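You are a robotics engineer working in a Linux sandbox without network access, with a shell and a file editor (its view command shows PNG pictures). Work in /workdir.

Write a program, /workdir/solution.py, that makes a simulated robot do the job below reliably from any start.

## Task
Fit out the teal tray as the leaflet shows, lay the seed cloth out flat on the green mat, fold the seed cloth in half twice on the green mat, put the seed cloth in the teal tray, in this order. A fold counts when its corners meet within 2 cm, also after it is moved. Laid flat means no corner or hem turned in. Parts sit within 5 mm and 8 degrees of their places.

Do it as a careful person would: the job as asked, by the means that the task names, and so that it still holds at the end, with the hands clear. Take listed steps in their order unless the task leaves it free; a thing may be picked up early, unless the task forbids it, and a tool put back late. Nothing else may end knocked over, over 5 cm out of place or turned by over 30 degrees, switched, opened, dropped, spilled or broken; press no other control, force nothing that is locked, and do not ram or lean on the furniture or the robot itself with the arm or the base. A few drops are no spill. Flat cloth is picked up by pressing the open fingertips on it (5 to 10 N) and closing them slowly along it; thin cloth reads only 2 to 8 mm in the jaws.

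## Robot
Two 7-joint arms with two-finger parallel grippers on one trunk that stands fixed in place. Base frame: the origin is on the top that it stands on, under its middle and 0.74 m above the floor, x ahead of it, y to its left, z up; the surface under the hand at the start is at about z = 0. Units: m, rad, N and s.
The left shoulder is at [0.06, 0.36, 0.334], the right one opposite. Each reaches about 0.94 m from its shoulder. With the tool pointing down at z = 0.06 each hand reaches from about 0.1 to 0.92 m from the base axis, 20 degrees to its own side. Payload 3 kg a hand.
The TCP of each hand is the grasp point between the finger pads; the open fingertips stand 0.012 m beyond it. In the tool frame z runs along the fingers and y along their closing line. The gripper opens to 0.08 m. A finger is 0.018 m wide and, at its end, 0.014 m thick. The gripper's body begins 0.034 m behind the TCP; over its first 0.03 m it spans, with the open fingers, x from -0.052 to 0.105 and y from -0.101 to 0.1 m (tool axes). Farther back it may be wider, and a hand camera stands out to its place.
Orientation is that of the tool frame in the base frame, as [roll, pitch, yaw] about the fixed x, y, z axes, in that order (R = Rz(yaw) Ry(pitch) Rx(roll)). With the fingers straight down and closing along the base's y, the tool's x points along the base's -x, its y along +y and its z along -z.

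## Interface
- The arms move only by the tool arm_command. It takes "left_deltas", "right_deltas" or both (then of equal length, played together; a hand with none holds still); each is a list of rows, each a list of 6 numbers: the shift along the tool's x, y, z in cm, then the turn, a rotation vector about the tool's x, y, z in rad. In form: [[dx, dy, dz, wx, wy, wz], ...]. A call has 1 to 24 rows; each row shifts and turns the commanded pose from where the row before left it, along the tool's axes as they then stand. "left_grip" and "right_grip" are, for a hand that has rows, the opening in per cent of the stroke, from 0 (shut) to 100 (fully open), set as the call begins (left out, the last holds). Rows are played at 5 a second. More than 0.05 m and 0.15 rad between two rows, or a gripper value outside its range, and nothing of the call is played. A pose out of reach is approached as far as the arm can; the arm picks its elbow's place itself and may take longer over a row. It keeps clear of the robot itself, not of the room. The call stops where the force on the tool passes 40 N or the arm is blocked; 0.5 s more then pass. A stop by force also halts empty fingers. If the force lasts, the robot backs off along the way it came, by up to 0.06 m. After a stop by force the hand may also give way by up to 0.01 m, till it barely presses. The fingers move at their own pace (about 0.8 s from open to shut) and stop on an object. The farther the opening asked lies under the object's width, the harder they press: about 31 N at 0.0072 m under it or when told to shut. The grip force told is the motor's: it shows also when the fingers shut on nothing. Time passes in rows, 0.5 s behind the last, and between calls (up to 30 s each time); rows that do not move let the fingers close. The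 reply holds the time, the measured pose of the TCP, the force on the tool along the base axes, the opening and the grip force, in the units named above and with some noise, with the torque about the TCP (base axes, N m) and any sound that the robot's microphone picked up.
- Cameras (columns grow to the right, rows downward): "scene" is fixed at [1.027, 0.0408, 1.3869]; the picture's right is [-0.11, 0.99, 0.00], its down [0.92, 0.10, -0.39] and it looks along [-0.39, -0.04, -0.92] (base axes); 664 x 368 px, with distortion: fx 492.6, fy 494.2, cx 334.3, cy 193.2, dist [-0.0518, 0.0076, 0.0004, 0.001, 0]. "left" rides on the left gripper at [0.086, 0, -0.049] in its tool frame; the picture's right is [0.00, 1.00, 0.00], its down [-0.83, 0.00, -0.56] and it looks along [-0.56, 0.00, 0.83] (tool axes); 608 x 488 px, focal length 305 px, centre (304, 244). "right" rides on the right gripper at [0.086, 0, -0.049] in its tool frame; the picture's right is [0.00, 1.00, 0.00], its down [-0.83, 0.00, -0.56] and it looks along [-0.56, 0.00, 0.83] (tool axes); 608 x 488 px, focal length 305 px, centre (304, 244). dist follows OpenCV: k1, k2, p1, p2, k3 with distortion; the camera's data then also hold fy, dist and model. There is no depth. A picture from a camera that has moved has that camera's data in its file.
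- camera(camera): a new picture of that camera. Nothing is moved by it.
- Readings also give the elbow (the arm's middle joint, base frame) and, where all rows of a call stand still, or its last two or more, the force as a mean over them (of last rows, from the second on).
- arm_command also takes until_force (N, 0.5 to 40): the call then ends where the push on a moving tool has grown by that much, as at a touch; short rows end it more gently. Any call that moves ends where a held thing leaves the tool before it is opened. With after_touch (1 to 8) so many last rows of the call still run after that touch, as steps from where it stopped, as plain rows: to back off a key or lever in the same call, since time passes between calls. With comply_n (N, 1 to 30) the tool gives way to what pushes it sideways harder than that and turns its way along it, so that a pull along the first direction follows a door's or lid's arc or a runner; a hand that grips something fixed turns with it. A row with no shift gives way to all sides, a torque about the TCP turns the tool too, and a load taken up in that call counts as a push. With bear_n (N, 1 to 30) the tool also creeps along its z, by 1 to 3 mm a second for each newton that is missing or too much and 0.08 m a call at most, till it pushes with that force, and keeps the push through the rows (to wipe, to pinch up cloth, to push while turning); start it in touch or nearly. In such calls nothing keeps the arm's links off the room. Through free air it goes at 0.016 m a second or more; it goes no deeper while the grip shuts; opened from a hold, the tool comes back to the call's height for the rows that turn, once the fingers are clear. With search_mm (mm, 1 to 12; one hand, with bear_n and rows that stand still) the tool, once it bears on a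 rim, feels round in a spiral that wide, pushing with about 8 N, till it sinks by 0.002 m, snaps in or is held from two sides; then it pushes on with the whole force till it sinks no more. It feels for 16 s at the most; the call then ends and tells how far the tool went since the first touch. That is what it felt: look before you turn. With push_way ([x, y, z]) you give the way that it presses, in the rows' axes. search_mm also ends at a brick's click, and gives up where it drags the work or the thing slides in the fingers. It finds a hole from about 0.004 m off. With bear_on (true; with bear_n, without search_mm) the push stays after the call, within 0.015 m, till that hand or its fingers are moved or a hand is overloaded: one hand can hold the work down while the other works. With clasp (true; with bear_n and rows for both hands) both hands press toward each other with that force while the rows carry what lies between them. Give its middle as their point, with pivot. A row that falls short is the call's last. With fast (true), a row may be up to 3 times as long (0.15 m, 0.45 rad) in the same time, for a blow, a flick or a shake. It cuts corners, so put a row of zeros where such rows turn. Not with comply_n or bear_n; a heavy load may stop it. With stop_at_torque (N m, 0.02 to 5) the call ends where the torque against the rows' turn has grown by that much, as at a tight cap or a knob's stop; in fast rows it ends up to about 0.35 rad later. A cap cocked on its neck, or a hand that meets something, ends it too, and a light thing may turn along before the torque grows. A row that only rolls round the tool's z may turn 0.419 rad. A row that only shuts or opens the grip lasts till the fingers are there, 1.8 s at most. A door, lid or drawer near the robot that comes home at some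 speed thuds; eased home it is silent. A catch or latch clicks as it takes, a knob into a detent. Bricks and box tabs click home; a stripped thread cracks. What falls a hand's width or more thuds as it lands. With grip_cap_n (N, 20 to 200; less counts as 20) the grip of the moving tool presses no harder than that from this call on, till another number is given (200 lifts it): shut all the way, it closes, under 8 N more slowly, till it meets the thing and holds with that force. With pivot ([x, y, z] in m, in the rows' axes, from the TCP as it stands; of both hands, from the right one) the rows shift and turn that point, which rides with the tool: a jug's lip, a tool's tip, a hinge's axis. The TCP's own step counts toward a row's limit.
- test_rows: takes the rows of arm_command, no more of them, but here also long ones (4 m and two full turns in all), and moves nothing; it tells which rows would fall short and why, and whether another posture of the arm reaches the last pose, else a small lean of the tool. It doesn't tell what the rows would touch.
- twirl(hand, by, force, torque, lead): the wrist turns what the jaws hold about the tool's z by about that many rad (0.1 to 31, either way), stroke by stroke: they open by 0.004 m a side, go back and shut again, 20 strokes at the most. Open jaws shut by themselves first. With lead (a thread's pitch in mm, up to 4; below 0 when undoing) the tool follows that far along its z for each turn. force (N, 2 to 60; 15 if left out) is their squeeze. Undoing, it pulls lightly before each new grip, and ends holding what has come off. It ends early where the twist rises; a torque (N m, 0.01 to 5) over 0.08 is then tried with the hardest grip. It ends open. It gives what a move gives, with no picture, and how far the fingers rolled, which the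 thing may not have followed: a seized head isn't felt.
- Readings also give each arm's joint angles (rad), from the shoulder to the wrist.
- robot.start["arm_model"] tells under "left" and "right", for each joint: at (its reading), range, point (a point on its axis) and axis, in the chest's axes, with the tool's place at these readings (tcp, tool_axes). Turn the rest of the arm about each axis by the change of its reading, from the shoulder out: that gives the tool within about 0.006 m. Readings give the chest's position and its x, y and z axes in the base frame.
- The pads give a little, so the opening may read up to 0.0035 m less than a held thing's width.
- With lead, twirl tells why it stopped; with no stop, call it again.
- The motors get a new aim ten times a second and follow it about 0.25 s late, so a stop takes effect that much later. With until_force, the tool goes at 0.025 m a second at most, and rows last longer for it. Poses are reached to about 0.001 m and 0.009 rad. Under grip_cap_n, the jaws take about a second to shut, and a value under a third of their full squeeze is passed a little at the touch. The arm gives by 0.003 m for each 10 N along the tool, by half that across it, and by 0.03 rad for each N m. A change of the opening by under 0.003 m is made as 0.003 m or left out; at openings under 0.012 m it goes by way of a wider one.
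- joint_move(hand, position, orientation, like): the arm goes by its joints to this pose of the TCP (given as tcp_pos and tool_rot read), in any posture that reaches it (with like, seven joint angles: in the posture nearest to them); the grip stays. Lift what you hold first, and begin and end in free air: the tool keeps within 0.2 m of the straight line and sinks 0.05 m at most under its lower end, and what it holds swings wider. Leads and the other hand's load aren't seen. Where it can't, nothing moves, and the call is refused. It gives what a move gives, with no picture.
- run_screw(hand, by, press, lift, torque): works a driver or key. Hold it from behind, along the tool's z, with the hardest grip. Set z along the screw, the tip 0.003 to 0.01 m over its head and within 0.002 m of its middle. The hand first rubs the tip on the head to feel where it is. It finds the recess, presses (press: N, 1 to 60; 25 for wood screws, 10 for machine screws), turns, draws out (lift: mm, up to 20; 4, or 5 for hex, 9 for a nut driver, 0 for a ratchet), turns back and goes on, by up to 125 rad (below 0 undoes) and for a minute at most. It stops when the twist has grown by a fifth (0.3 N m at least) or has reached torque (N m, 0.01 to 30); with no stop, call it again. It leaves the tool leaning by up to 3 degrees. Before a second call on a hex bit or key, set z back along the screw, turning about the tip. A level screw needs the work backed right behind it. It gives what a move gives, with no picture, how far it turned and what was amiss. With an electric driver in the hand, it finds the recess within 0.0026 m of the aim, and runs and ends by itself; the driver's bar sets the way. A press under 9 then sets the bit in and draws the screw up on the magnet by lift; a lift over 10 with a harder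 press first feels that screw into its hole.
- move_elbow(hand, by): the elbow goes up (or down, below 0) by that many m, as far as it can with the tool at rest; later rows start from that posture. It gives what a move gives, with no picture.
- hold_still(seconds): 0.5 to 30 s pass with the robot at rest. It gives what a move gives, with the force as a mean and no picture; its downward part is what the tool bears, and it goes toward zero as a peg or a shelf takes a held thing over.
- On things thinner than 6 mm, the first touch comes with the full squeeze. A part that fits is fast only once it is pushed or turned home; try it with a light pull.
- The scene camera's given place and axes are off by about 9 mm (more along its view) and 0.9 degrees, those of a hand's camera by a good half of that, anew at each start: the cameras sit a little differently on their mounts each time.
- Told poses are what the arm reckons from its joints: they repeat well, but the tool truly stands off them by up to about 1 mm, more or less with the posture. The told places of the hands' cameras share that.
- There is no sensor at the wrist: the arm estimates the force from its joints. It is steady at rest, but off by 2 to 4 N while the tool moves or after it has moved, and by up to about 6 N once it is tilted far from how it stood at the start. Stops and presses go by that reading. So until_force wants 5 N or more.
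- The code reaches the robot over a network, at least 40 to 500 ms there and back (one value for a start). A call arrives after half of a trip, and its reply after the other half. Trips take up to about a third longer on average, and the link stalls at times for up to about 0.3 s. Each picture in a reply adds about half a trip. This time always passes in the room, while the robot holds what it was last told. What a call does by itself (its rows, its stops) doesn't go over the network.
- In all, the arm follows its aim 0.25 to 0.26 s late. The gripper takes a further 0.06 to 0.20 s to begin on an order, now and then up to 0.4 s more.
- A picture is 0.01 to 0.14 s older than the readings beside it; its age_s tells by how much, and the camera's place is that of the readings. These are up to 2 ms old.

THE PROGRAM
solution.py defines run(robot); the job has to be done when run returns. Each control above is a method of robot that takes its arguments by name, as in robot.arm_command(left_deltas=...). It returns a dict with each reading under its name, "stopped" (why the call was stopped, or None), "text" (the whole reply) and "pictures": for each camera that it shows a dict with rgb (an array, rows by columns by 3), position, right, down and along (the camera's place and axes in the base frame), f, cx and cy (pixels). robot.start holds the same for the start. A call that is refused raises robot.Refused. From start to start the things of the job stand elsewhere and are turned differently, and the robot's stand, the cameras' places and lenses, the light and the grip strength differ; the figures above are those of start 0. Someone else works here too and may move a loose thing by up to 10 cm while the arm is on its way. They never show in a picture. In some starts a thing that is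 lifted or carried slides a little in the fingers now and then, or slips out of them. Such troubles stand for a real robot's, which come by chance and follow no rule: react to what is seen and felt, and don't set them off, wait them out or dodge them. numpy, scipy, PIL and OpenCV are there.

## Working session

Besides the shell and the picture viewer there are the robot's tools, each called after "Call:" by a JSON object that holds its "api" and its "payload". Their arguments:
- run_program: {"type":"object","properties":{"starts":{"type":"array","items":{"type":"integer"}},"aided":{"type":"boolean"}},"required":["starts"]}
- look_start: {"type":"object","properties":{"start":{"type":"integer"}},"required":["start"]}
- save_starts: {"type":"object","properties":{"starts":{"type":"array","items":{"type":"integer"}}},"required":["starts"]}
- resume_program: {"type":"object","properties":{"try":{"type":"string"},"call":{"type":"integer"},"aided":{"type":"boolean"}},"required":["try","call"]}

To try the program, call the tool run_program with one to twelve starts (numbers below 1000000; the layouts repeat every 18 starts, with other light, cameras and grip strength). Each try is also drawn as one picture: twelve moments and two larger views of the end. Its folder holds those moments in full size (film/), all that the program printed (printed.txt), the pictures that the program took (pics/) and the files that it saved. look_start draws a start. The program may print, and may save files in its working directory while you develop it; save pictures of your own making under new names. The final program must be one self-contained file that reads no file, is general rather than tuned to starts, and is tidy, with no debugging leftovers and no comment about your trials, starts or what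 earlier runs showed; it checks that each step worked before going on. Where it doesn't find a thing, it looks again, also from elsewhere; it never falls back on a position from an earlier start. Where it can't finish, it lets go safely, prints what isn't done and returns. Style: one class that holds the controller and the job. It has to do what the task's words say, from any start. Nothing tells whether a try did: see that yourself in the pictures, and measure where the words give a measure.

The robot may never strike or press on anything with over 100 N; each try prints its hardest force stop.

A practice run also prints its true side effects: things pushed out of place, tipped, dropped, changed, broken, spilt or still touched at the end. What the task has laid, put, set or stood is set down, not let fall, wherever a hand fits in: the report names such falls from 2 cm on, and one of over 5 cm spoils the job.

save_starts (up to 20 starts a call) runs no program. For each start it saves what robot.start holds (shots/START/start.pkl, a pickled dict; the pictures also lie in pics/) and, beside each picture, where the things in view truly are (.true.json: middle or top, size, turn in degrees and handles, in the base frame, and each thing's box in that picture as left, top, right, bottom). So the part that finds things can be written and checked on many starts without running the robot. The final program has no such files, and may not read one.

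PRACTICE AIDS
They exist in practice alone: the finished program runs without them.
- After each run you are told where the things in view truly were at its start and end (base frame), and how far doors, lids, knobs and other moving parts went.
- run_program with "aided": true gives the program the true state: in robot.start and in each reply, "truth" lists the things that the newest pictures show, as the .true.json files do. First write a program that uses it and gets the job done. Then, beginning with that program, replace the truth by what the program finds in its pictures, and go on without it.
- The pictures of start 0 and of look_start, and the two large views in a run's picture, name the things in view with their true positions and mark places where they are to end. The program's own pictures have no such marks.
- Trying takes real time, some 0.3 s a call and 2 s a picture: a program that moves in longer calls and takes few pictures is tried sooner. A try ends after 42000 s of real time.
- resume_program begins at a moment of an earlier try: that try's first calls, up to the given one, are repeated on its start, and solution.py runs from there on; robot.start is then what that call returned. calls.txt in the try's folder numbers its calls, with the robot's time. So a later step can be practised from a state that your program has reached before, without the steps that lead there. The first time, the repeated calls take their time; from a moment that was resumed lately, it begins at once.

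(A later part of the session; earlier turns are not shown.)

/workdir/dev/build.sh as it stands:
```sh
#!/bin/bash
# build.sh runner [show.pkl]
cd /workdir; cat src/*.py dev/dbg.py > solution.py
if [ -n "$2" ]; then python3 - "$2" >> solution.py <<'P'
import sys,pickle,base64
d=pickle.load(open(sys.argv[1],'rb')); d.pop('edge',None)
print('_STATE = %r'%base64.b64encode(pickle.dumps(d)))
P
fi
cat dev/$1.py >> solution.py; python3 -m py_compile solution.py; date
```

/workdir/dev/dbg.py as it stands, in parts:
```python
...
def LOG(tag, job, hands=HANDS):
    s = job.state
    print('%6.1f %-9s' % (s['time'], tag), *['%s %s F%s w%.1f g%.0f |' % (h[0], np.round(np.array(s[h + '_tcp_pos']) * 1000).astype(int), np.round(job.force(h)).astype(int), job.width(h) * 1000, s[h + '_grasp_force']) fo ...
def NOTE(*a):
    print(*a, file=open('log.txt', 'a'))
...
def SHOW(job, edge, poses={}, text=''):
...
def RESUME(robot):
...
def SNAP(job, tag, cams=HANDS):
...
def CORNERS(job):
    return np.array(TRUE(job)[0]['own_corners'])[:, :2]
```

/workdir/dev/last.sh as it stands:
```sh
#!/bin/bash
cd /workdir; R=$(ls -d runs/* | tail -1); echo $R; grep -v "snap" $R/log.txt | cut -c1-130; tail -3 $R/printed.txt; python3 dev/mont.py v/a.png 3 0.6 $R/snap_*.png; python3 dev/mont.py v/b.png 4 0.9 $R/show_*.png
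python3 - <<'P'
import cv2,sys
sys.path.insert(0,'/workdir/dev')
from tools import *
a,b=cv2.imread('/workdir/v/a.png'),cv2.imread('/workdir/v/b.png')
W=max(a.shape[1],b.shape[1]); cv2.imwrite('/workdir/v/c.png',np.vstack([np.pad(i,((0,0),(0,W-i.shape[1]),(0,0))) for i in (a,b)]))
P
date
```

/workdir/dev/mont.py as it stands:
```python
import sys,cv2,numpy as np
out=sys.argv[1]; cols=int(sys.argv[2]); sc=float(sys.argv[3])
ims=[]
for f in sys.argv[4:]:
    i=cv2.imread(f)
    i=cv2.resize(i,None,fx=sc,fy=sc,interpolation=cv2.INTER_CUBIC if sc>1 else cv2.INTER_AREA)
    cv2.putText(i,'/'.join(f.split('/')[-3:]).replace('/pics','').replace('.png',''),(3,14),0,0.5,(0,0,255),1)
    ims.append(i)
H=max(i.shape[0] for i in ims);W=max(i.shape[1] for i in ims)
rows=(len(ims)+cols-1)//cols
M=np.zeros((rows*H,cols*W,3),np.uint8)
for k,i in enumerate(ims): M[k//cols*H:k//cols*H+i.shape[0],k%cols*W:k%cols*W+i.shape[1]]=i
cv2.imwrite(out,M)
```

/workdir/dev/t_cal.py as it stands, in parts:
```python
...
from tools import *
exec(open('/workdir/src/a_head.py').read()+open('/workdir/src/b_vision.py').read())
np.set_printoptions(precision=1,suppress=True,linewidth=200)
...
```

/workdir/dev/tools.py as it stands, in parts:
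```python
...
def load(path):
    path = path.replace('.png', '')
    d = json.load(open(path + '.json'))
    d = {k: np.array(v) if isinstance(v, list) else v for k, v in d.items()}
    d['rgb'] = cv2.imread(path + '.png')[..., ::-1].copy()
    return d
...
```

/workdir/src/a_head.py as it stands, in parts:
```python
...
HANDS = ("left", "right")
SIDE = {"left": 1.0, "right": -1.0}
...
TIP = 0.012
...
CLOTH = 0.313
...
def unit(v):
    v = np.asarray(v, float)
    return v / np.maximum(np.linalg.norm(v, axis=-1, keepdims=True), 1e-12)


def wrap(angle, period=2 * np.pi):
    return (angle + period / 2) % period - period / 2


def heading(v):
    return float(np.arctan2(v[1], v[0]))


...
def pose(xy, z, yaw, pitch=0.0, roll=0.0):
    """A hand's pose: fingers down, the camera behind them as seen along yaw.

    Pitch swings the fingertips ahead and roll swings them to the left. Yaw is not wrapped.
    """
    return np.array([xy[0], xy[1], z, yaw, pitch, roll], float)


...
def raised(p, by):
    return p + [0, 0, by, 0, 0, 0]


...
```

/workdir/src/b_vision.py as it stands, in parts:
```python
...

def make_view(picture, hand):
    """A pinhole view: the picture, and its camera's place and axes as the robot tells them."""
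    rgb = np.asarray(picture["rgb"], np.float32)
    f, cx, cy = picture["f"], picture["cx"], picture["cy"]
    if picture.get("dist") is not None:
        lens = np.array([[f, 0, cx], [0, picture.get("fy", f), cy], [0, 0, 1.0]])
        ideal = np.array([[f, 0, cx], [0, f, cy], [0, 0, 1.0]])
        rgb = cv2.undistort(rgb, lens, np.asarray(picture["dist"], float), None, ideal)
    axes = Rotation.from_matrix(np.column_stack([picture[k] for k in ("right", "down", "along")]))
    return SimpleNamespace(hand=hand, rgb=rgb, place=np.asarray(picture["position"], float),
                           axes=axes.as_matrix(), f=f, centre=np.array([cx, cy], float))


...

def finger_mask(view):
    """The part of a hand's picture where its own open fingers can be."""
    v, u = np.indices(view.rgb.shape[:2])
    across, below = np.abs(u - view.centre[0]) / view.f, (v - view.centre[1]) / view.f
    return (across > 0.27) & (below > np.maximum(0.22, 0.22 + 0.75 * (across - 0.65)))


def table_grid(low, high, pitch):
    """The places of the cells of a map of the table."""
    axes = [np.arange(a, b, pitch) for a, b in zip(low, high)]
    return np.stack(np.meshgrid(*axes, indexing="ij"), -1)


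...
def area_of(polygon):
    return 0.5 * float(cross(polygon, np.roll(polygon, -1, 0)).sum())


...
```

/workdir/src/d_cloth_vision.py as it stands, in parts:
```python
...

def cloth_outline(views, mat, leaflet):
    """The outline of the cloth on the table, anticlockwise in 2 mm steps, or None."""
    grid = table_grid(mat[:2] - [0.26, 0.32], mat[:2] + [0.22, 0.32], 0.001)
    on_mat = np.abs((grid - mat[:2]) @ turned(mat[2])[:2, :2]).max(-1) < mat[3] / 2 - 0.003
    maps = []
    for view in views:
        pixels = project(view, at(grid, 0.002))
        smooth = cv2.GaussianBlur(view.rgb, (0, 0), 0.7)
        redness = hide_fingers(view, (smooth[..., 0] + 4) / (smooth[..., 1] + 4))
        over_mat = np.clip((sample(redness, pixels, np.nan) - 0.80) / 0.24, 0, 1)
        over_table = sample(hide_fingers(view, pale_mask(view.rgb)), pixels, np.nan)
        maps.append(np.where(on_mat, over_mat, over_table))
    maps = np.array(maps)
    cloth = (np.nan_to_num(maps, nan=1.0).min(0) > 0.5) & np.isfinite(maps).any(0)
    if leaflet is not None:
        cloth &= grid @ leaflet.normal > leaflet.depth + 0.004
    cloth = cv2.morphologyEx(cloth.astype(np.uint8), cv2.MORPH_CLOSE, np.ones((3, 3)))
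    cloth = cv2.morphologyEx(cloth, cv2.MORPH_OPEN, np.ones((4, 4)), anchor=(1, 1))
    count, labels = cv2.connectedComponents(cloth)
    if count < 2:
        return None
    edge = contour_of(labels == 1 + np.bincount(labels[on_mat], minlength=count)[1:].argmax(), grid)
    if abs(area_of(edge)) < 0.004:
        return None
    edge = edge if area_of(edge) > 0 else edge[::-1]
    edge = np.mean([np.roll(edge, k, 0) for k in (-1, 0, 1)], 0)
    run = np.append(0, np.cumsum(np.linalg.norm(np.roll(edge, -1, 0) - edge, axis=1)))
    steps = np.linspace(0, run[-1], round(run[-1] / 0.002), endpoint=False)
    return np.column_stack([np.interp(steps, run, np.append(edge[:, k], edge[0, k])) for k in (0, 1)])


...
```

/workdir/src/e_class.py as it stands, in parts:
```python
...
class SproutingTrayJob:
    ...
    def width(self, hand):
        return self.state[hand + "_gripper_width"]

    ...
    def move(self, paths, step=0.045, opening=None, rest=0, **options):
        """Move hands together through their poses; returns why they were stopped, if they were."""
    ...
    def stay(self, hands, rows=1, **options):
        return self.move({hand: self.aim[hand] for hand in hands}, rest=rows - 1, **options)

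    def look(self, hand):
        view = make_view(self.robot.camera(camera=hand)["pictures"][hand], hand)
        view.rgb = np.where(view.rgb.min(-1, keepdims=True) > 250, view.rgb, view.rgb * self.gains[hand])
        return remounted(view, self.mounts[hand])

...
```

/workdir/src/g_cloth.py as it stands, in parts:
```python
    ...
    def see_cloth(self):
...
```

Call:
{"api": "resume_program", "payload": {"try": "010_start4", "call": 63, "aided": true}}

```text
start 4: the program ran to its end; ended at 179 s after 34 calls; force stops 0; side effects: none; picture: runs/012_start4/film.png
truly, at the start (base frame, m): teal tray middle [0.522, 0.372, 0.016], turned 94.0 degrees; bamboo lath middle [0.356, -0.233, 0.006], turned 4.0 degrees; bamboo lath middle [0.56, -0.287, 0.022], turned 90.0 degrees; bamboo lath middle [0.56, -0.233, 0.022], turned 90.0 degrees; bamboo lath middle [0.577, -0.146, 0.012], turned 175.0 degrees; white seed label middle [0.391, -0.23, 0.049], turned 90.0 degrees; seed cloth middle [0.447, 0.104, 0.026], its own corners [[0.55, 0.122, 0.013], [0.466, 0.117, 0.001], [0.357, 0.12, 0.001], [0.464, 0.063, 0.04]], 15% lying open; green mat top [0.51, 0.055, 0.0], turned 90.0 degrees; teal tray top [0.528, 0.372, 0.016], turned 94.0 degrees; parts board middle [0.53, -0.26, 0.014], turned 90.0 degrees
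truly, at the end (base frame, m): teal tray middle [0.522, 0.372, 0.016], turned 94.0 degrees; bamboo lath middle [0.356, -0.233, 0.006], turned 4.0 degrees; bamboo lath middle [0.56, -0.287, 0.022], turned 90.0 degrees; bamboo lath middle [0.56, -0.233, 0.022], turned 90.0 degrees; bamboo lath middle [0.577, -0.146, 0.012], turned 175.0 degrees; white seed label middle [0.391, -0.23, 0.049], turned 90.0 degrees; seed cloth middle [0.403, 0.149, 0.006], its own corners [[0.344, 0.241, 0.01], [0.348, 0.242, 0.004], [0.351, 0.232, 0.003], [0.345, 0.228, 0.001]], 26% lying open; green mat top [0.51, 0.055, 0.0], turned 90.0 degrees; teal tray top [0.528, 0.372, 0.016], turned 94.0 degrees; parts board middle [0.53, -0.26, 0.014], turned 90.0 degrees
```

```bash
cd /workdir && dev/last.sh
```

```text
runs/012_start4
 125.4 pressed   l [637 198  14] F[-2  1  6] w44.2 g1 | r [642 -71  14] F[ 0 -1  6] w43.9 g1 |  rt20
 127.3 pinch     l [637 197  14] F[-2 -4  7] w1.9 g37 | r [642 -70  14] F[ 0 -1  8] w2.4 g37 |  rt31
 129.1 lifted    l [583 197  37] F[-1  0  0] w1.9 g37 | r [589 -75  38] F[ 2  0 -1] w2.4 g37 |  rt43
 132.8 over      l [375 190  17] F[-1 -2  0] w1.9 g37 | r [382 -82  19] F[2 0 0] w2.4 g37 |  rt70
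   corners [[335, -106, 3], [355, -103, 20], [336, 207, 2], [332, 202, 1]] 0.52 0.02
show 1  area 0.51 open 0.52
 155.6 pressed   l [508 478 294] F[-1  0 -1] w79.9 g0 | r [420 -91  14] F[0 0 8] w43.9 g0 |  rt146
 157.6 pinch     l [508 478 294] F[-2  0 -1] w79.9 g0 | r [420 -91  14] F[1 1 8] w5.5 g37 |  rt158
 159.2 lifted    l [508 478 294] F[-2  0 -1] w79.9 g0 | r [418 -38  40] F[1 0 1] w5.3 g37 |  rt168
 163.3 over      l [508 478 294] F[-2  0 -1] w79.9 g0 | r [411 175  25] F[ 3 -2  9] w5.5 g37 |  rt197
   corners [[344, 241, 10], [348, 242, 4], [351, 232, 3], [345, 228, 1]] 0.26 0.027
show 2  area 0.26 open 0.26
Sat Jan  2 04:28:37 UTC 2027
```

View /workdir/v/c.png

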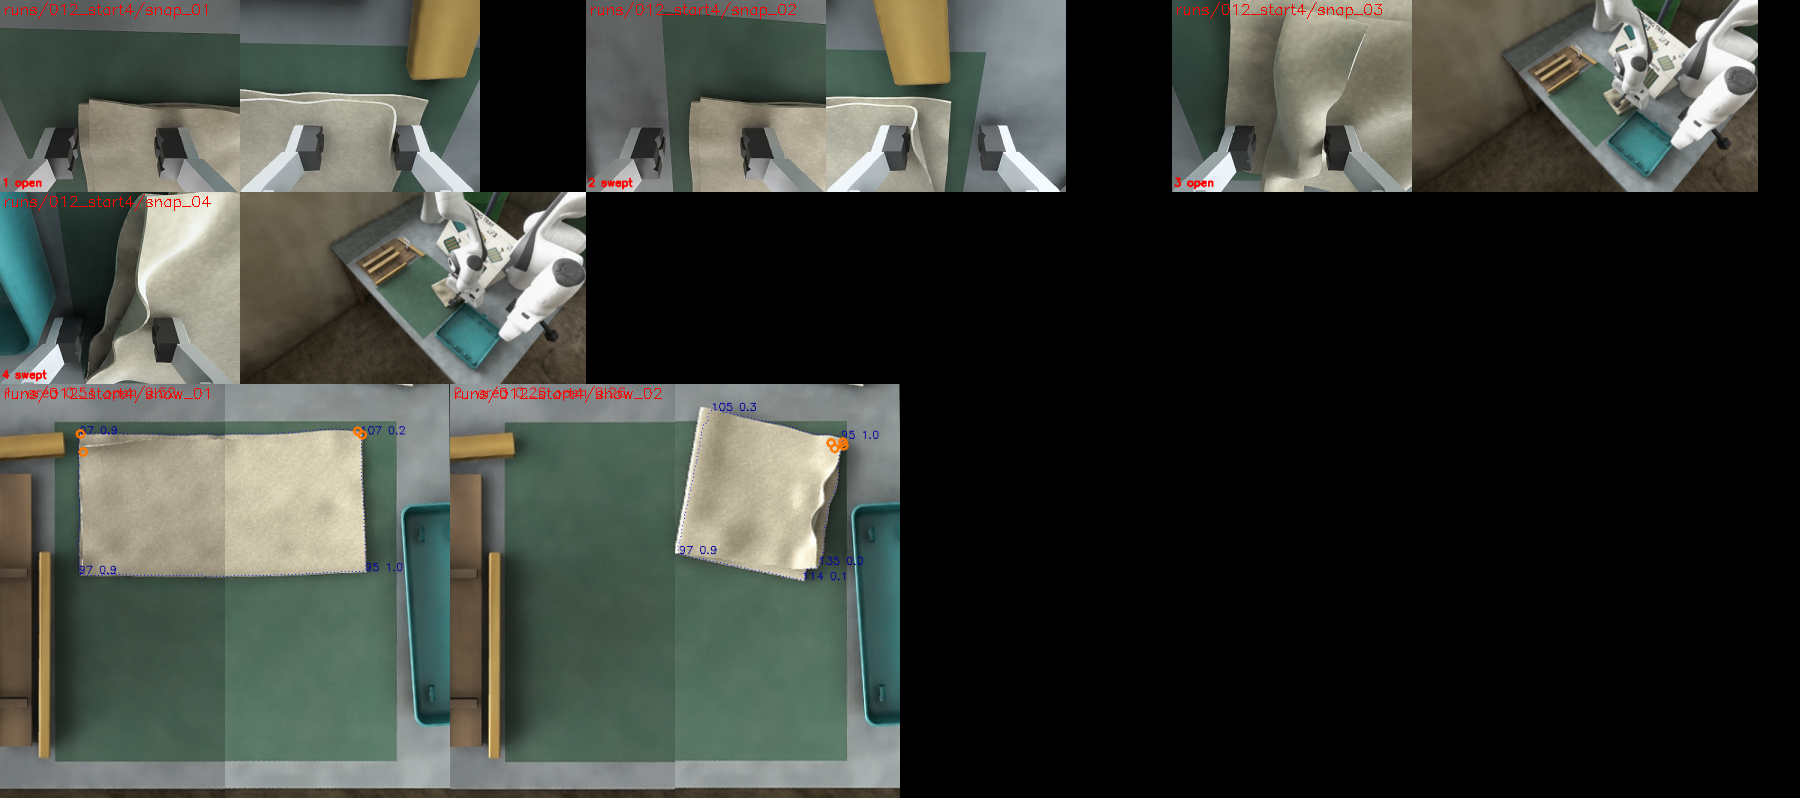

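```bash
cd /workdir && grep -n camera runs/012_start4/calls.txt | tail -12 | tr '\n' ' '; cat > dev/x3.py <<'E'

def run(robot):
    job = RESUME(robot)
    job.robot.hold_still(seconds=10); SNAP(job, 'waited', ['right'])
    for k in range(2):
        c = CORNERS(job); p = c[0] + [0, 0.016]
        P = lambda s, z: pose(p + [s, 0], TIP + z, np.pi / 2)
        job.move({'right': [P(0.045, 0.1), P(0.045, 0.016)]}, opening=0.0); SNAP(job, 'behind', ['right'])
        job.move({'right': [P(0.03, 0.013), P(0.018, 0.008), P(0.012, 0.004)]}, step=0.005)
        job.stay(['right'], 3 + 10 * k, bear_n=8); LOG('press', job); SNAP(job, 'press', ['right'])
        job.move({'right': raised(job.aim['right'], 0.04)}); SNAP(job, 'up', ['right'])
        SHOW(job, job.see_cloth())
E
dev/build.sh x3 runs/012_start4/show_01.pkl
```

```text
72:72 134.8 s camera 73:73 135.5 s camera 75:75 138.3 s camera 76:76 139.0 s camera 79:79 145.0 s camera 80:80 145.7 s camera 89:89 166.8 s camera 90:90 167.4 s camera 92:92 170.2 s camera 93:93 170.9 s camera 96:96 177.5 s camera 97:97 178.2 s camera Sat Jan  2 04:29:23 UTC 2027
```

Call:
{"api": "resume_program", "payload": {"try": "012_start4", "call": 80, "aided": true}}

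```text
start 4: the program ran to its end; ended at 190 s after 23 calls; force stops 0; side effects: none; picture: runs/013_start4/film.png
truly, at the start (base frame, m): teal tray middle [0.522, 0.372, 0.016], turned 94.0 degrees; bamboo lath middle [0.356, -0.233, 0.006], turned 4.0 degrees; bamboo lath middle [0.56, -0.287, 0.022], turned 90.0 degrees; bamboo lath middle [0.56, -0.233, 0.022], turned 90.0 degrees; bamboo lath middle [0.577, -0.146, 0.012], turned 175.0 degrees; white seed label middle [0.391, -0.23, 0.049], turned 90.0 degrees; seed cloth middle [0.447, 0.104, 0.026], its own corners [[0.55, 0.122, 0.013], [0.466, 0.117, 0.001], [0.357, 0.12, 0.001], [0.464, 0.063, 0.04]], 15% lying open; green mat top [0.51, 0.055, 0.0], turned 90.0 degrees; teal tray top [0.528, 0.372, 0.016], turned 94.0 degrees; parts board middle [0.53, -0.26, 0.014], turned 90.0 degrees
truly, at the end (base frame, m): teal tray middle [0.522, 0.372, 0.016], turned 94.0 degrees; bamboo lath middle [0.356, -0.233, 0.006], turned 4.0 degrees; bamboo lath middle [0.56, -0.287, 0.022], turned 90.0 degrees; bamboo lath middle [0.56, -0.233, 0.022], turned 90.0 degrees; bamboo lath middle [0.577, -0.146, 0.012], turned 175.0 degrees; white seed label middle [0.391, -0.23, 0.049], turned 90.0 degrees; seed cloth middle [0.411, 0.051, 0.003], its own corners [[0.332, -0.106, 0.003], [0.34, -0.104, 0.013], [0.337, 0.207, 0.002], [0.332, 0.203, 0.001]], 50% lying open; green mat top [0.51, 0.055, 0.0], turned 90.0 degrees; teal tray top [0.528, 0.372, 0.016], turned 94.0 degrees; parts board middle [0.53, -0.26, 0.014], turned 90.0 degrees
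```

```bash
cd /workdir && sed -i 's/v\/a.png 3 0.6/v\/a.png ${1:-3} ${2:-0.6}/' dev/last.sh && dev/last.sh 4 0.9; grep snap $(ls -d runs/* | tail -1)/log.txt
```

```text
runs/013_start4
 166.8 press     l [509 175 352] F[-1  0  0] w79.9 g0 | r [348 -90  15] F[1 1 6] w0.0 g26 |  rt175
   corners [[335, -107, 3], [344, -104, 13], [336, 207, 2], [332, 202, 1]] 0.51 0.014
show 1  area 0.51 open 0.51
 183.2 press     l [510 171 356] F[-2  0  0] w79.9 g0 | r [348 -90  15] F[2 2 8] w0.0 g28 |  rt240
   corners [[332, -106, 3], [340, -104, 13], [337, 207, 2], [332, 203, 1]] 0.5 0.013
show 2  area 0.51 open 0.50
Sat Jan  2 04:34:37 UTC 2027
   snap 1 waited [[335, -106, 3], [355, -103, 20], [336, 207, 2], [332, 202, 1]] 0.52 0.02
   snap 2 behind [[335, -106, 3], [355, -103, 20], [336, 207, 2], [332, 202, 1]] 0.52 0.02
   snap 3 press [[335, -107, 1], [339, -104, 2], [336, 207, 2], [332, 202, 1]] 0.51 0.013
   snap 4 up [[335, -107, 3], [344, -104, 13], [336, 207, 2], [332, 202, 1]] 0.51 0.014
   snap 5 behind [[335, -107, 3], [344, -104, 13], [336, 207, 2], [332, 202, 1]] 0.51 0.014
   snap 6 press [[332, -106, 1], [336, -103, 2], [337, 207, 2], [332, 202, 1]] 0.5 0.013
   snap 7 up [[332, -106, 3], [340, -104, 13], [337, 207, 2], [332, 203, 1]] 0.5 0.013
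```

View /workdir/v/c.png

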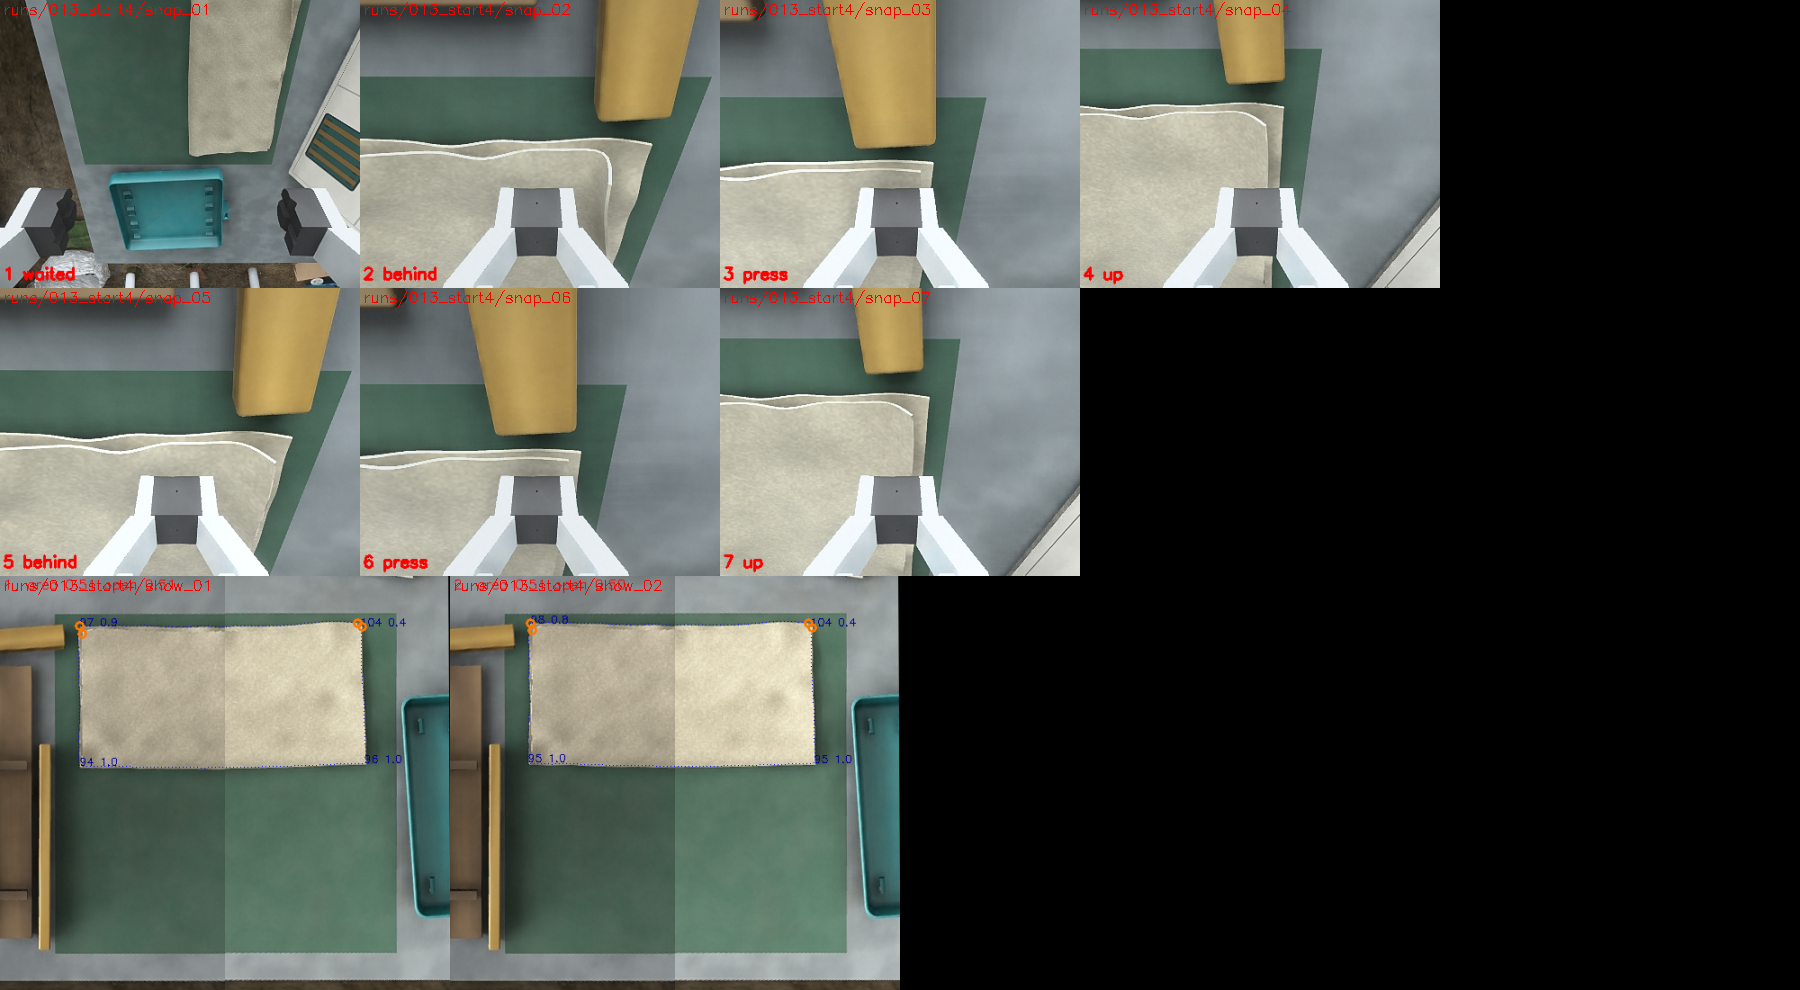

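```bash
cd /workdir && python3 - <<'E'
s=open('src/b_vision.py').read()
a=s.index('def finger_mask'); b=s.index('def table_grid')
s=s[:a]+'''def finger_mask(view):
    """The part of a hand's picture where its own fingers, wide open or shut, can be."""
    v, u = np.indices(view.rgb.shape[:2])
    across, below = np.abs(u - view.centre[0]) / view.f, (v - view.centre[1]) / view.f
    if view.shut:
        return (below > 0.22) & (across < 0.2 + 0.65 * np.maximum(below - 0.33, 0.0))
    return (across > 0.27) & (below > np.maximum(0.22, 0.22 + 0.75 * (across - 0.65)))


'''+s[b:]
s=s.replace('def make_view(picture, hand):','def make_view(picture, hand, shut=False):').replace('SimpleNamespace(hand=hand, rgb=rgb,','SimpleNamespace(hand=hand, shut=shut, rgb=rgb,')
open('src/b_vision.py','w').write(s)
s=open('src/e_class.py').read()
s=s.replace('["pictures"][hand], hand)','["pictures"][hand], hand, self.width(hand) < 0.015)')
open('src/e_class.py','w').write(s)
s=open('src/d_cloth_vision.py').read()
s=s.replace('''def cloth_outline(views, mat, leaflet):
    """The outline of the cloth on the table, anticlockwise in 2 mm steps, or None."""''','''def cloth_outline(views, mat, leaflet, beyond=None):
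    """The outline of the cloth on the table, anticlockwise in 2 mm steps, or None.

    With beyond, a point and a direction, only the part that lies ahead of that point counts.
    """''')
s=s.replace('''    cloth = cv2.morphologyEx(cloth.astype(np.uint8), cv2.MORPH_CLOSE''','''    if beyond is not None:
        cloth &= (grid - beyond[0]) @ beyond[1] > 0
    cloth = cv2.morphologyEx(cloth.astype(np.uint8), cv2.MORPH_CLOSE''')
s=s.replace("if abs(area_of(edge)) < 0.004:","if abs(area_of(edge)) < 0.002:")
open('src/d_cloth_vision.py','w').write(s)
E
cat > dev/x4.py <<'E'

def shifted(p, v): return p + [v[0], v[1], 0, 0, 0, 0]
def fold(job, points, yaws, out, length, depth, opening, hang, inset):
    hands = list(points)
    P = {h: pose(points[h] - (depth - opening / 2) * out, 0.022, yaws[h]) for h in hands}
    job.move({h: [raised(P[h], 0.14), raised(P[h], 0.02)] for h in hands}, opening=opening)
    job.move(P, step=0.02); job.stay(hands, 5, bear_n=8); LOG('pressed', job)
    job.move({h: shifted(job.aim[h], -out * opening / 2) for h in hands}, step=0.012, rest=2, opening=0.0, bear_n=8); LOG('pinch', job)
    job.move({h: raised(job.aim[h], 0.04) for h in hands}, opening=0.0, step=0.02); LOG('lifted', job); SNAP(job, 'lifted', hands)
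    if min(job.width(h) for h in hands) < 0.0005: return False
    mid = np.mean([job.aim[h][:2] for h in hands], 0); off = {h: job.aim[h][:2] - mid for h in hands}
    Q = lambda h, s, z: pose(hang + s * out + off[h], TIP + z, yaws[h])
    free = length - depth
    job.move({h: [Q(h, -0.08, 0.17), Q(h, 0, free + 0.02)] for h in hands}, rest=4)
    job.move({h: [Q(h, -0.17, free - 0.14), Q(h, -0.235, free - length / 2)] for h in hands}, step=0.03)
    job.move({h: Q(h, -0.14, free - length / 2 - 0.03) for h in hands}, step=0.025, rest=2); LOG('turned', job)
    side = np.array([-out[1], out[0]])
    views = {h: job.look(h) for h in hands}; SNAP(job, 'look', hands)
    ends = {}
    for h in hands:
        e = cloth_outline([views[h]], job.mat, job.leaflet, (job.aim[h][:2] + 0.03 * out, out))
        for sg in ((1, -1) if len(hands) == 1 else (np.sign(off[h] @ side),)):
            ends[sg] = e[np.argmax(e @ (out + sg * side))]
    NOTE('ends', ends)
    e = unit(ends[1] - ends[-1]); out2 = np.array([e[1], -e[0]]); c = (ends[1] + ends[-1]) / 2; turn = wrap(heading(out2) - heading(out))
    R = lambda h, s, z: pose(c + (s - depth) * out2 + (off[h] @ side) * e, TIP + z, yaws[h] + turn)
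    job.move({h: [R(h, -0.035, 0.035), R(h, 0.0, 0.014)] for h in hands}, step=0.015)
    job.stay(hands, 6, bear_n=6); LOG('down', job); SNAP(job, 'down', hands)
    job.move({h: shifted(job.aim[h], out2 * opening / 2) for h in hands}, step=0.012, rest=2, opening=opening, bear_n=6); LOG('open', job); SNAP(job, 'open', hands)
    job.move({h: raised(job.aim[h], 0.1) for h in hands})
    SHOW(job, job.see_cloth())
    return True

def run(robot):
    job = RESUME(robot)
    c = CORNERS(job)
    o = np.argsort(-c[:, 0]); far = c[o[:2]]; far = far[np.argsort(-far[:, 1])]
    e = unit(far[0] - far[1]); out = np.array([e[1], -e[0]])
    if not fold(job, {h: p - SIDE[h] * 0.02 * e for h, p in zip(HANDS, far)}, {h: heading(-SIDE[h] * e) for h in HANDS}, out, CLOTH, DEPTH, OPENING, job.mat[:2] + [0.15, 0], 0.02): return
    edge = job.see_cloth() if 0 else pickle.load(open('show_01.pkl', 'rb'))['edge']
    a, b = edge[np.argmax(edge @ [1, 1])], edge[np.argmax(edge @ [-1, 1])]
    e = unit(a - b); out = np.array([-e[1], e[0]])
    job.move({'right': pose(job.mat[:2] + [0, -0.42], 0.3, np.pi / 2)})
    fold(job, {'left': (a + b) / 2}, {'left': -np.pi + heading(e)}, out, CLOTH, DEPTH, OPENING, np.array([(a + b)[0] / 2, job.mat[1] + 0.12]), 0.078)
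DEPTH, OPENING = 0.05, 0.042
E
dev/build.sh x4 runs/010_start4/show_01.pkl
```

```text
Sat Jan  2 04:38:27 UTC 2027
```

Call:
{"api": "resume_program", "payload": {"try": "010_start4", "call": 63, "aided": true}}

```text
start 4: the program ran to its end; ended at 195 s after 47 calls; force stops 0; side effects: none; picture: runs/014_start4/film.png
truly, at the start (base frame, m): teal tray middle [0.522, 0.372, 0.016], turned 94.0 degrees; bamboo lath middle [0.356, -0.233, 0.006], turned 4.0 degrees; bamboo lath middle [0.56, -0.287, 0.022], turned 90.0 degrees; bamboo lath middle [0.56, -0.233, 0.022], turned 90.0 degrees; bamboo lath middle [0.577, -0.146, 0.012], turned 175.0 degrees; white seed label middle [0.391, -0.23, 0.049], turned 90.0 degrees; seed cloth middle [0.447, 0.104, 0.026], its own corners [[0.55, 0.122, 0.013], [0.466, 0.117, 0.001], [0.357, 0.12, 0.001], [0.464, 0.063, 0.04]], 15% lying open; green mat top [0.51, 0.055, 0.0], turned 90.0 degrees; teal tray top [0.528, 0.372, 0.016], turned 94.0 degrees; parts board middle [0.53, -0.26, 0.014], turned 90.0 degrees
truly, at the end (base frame, m): teal tray middle [0.522, 0.372, 0.016], turned 94.0 degrees; bamboo lath middle [0.356, -0.233, 0.006], turned 4.0 degrees; bamboo lath middle [0.56, -0.287, 0.022], turned 90.0 degrees; bamboo lath middle [0.56, -0.233, 0.022], turned 90.0 degrees; bamboo lath middle [0.577, -0.146, 0.012], turned 175.0 degrees; white seed label middle [0.391, -0.23, 0.049], turned 90.0 degrees; seed cloth middle [0.562, 0.082, 0.01], its own corners [[0.625, 0.097, 0.001], [0.654, 0.089, 0.007], [0.592, 0.115, 0.007], [0.499, 0.162, 0.006]], 27% lying open; green mat top [0.51, 0.055, 0.0], turned 90.0 degrees; teal tray top [0.528, 0.372, 0.016], turned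 94.0 degrees; parts board middle [0.53, -0.26, 0.014], turned 90.0 degrees; leaflet middle [0.176, 0.078, 0.133], turned 85.0 degrees
```

```bash
cd /workdir && dev/last.sh 4 0.55;  grep snap $(ls -d runs/* | tail -1)/log.txt
```

```text
runs/014_start4
 125.7 pressed   l [621 198  14] F[-2  0  4] w42.0 g0 | r [625 -72  14] F[2 0 3] w41.8 g0 |  rt23
 127.4 pinch     l [600 197  14] F[-1  0  7] w3.1 g6 | r [604 -72  14] F[ 3 -1  9] w2.9 g6 |  rt34
 129.0 lifted    l [599 198  50] F[0 0 0] w2.9 g5 | r [603 -73  50] F[ 2  0 -1] w2.9 g6 |  rt44
 138.7 turned    l [517 187  85] F[-2 -1  0] w2.9 g5 | r [521 -83  84] F[1 0 2] w2.9 g5 |  rt115
ends {np.float64(1.0): array([0.59759133, 0.20302249]), np.float64(-1.0): array([ 0.62942415, -0.10553586])}
 146.1 down      l [550 178  15] F[-1 -1  2] w2.9 g4 | r [576 -91  18] F[ 1 -1  3] w2.9 g6 |  rt165
 149.2 open      l [570 180  15] F[-2  0  3] w41.5 g0 | r [597 -89  17] F[1 1 2] w42.0 g0 |  rt186
   corners [[642, -107, 1], [565, -105, 3], [604, 201, 4], [605, 200, 1]] 0.46 0.028
show 1  area 0.47 open 0.46
 165.7 pressed   l [566 178  14] F[-3 -1  5] w42.0 g0 | r [ 510 -366  299] F[1 0 5] w79.9 g0 |  rt236
 167.9 pinch     l [566 156  14] F[-1  1  8] w4.1 g4 | r [ 510 -366  299] F[1 0 5] w79.9 g0 |  rt249
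 169.8 lifted    l [565 157  50] F[-1  0  0] w2.2 g37 | r [ 510 -366  299] F[1 0 5] w79.9 g0 |  rt261
 179.1 turned    l [558  36  85] F[-1  0  1] w2.2 g37 | r [ 510 -366  299] F[2 1 4] w79.9 g0 |  rt320
ends {1: array([0.50189506, 0.16132097]), -1: array([0.642857  , 0.13559278])}
 185.0 down      l [563 100  18] F[-1  1  4] w2.2 g37 | r [ 510 -366  299] F[2 1 4] w79.9 g0 |  rt369
 187.3 open      l [566 119  18] F[-1 -2  5] w42.2 g0 | r [ 510 -366  299] F[2 1 4] w79.9 g0 |  rt391
   corners [[625, 97, 1], [654, 89, 7], [592, 115, 7], [499, 162, 6]] 0.27 0.04
show 2  area 0.26 open 0.27
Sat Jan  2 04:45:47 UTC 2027
   snap 1 lifted [[349, -104, 3], [611, -94, 23], [611, 220, 27], [345, 209, 1]] 0.86 0.053
   snap 2 look [[632, -104, 1], [528, -104, 57], [528, 209, 62], [570, 199, 1]] 0.49 0.087
   snap 3 down [[637, -106, 1], [567, -113, 2], [562, 199, 2], [568, 197, 1]] 0.46 0.027
   snap 4 open [[642, -107, 1], [565, -105, 2], [601, 203, 2], [605, 200, 0]] 0.45 0.032
   snap 5 lifted [[642, -115, 1], [566, -107, 4], [595, 173, 51], [601, 187, 1]] 0.45 0.053
   snap 6 look [[627, 96, 1], [656, 92, 6], [592, 54, 72], [489, 128, 9]] 0.29 0.087
   snap 7 down [[625, 94, 1], [655, 87, 5], [595, 104, 6], [498, 159, 14]] 0.27 0.038
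   snap 8 open [[625, 97, 1], [654, 89, 7], [592, 110, 6], [499, 163, 11]] 0.27 0.037
```

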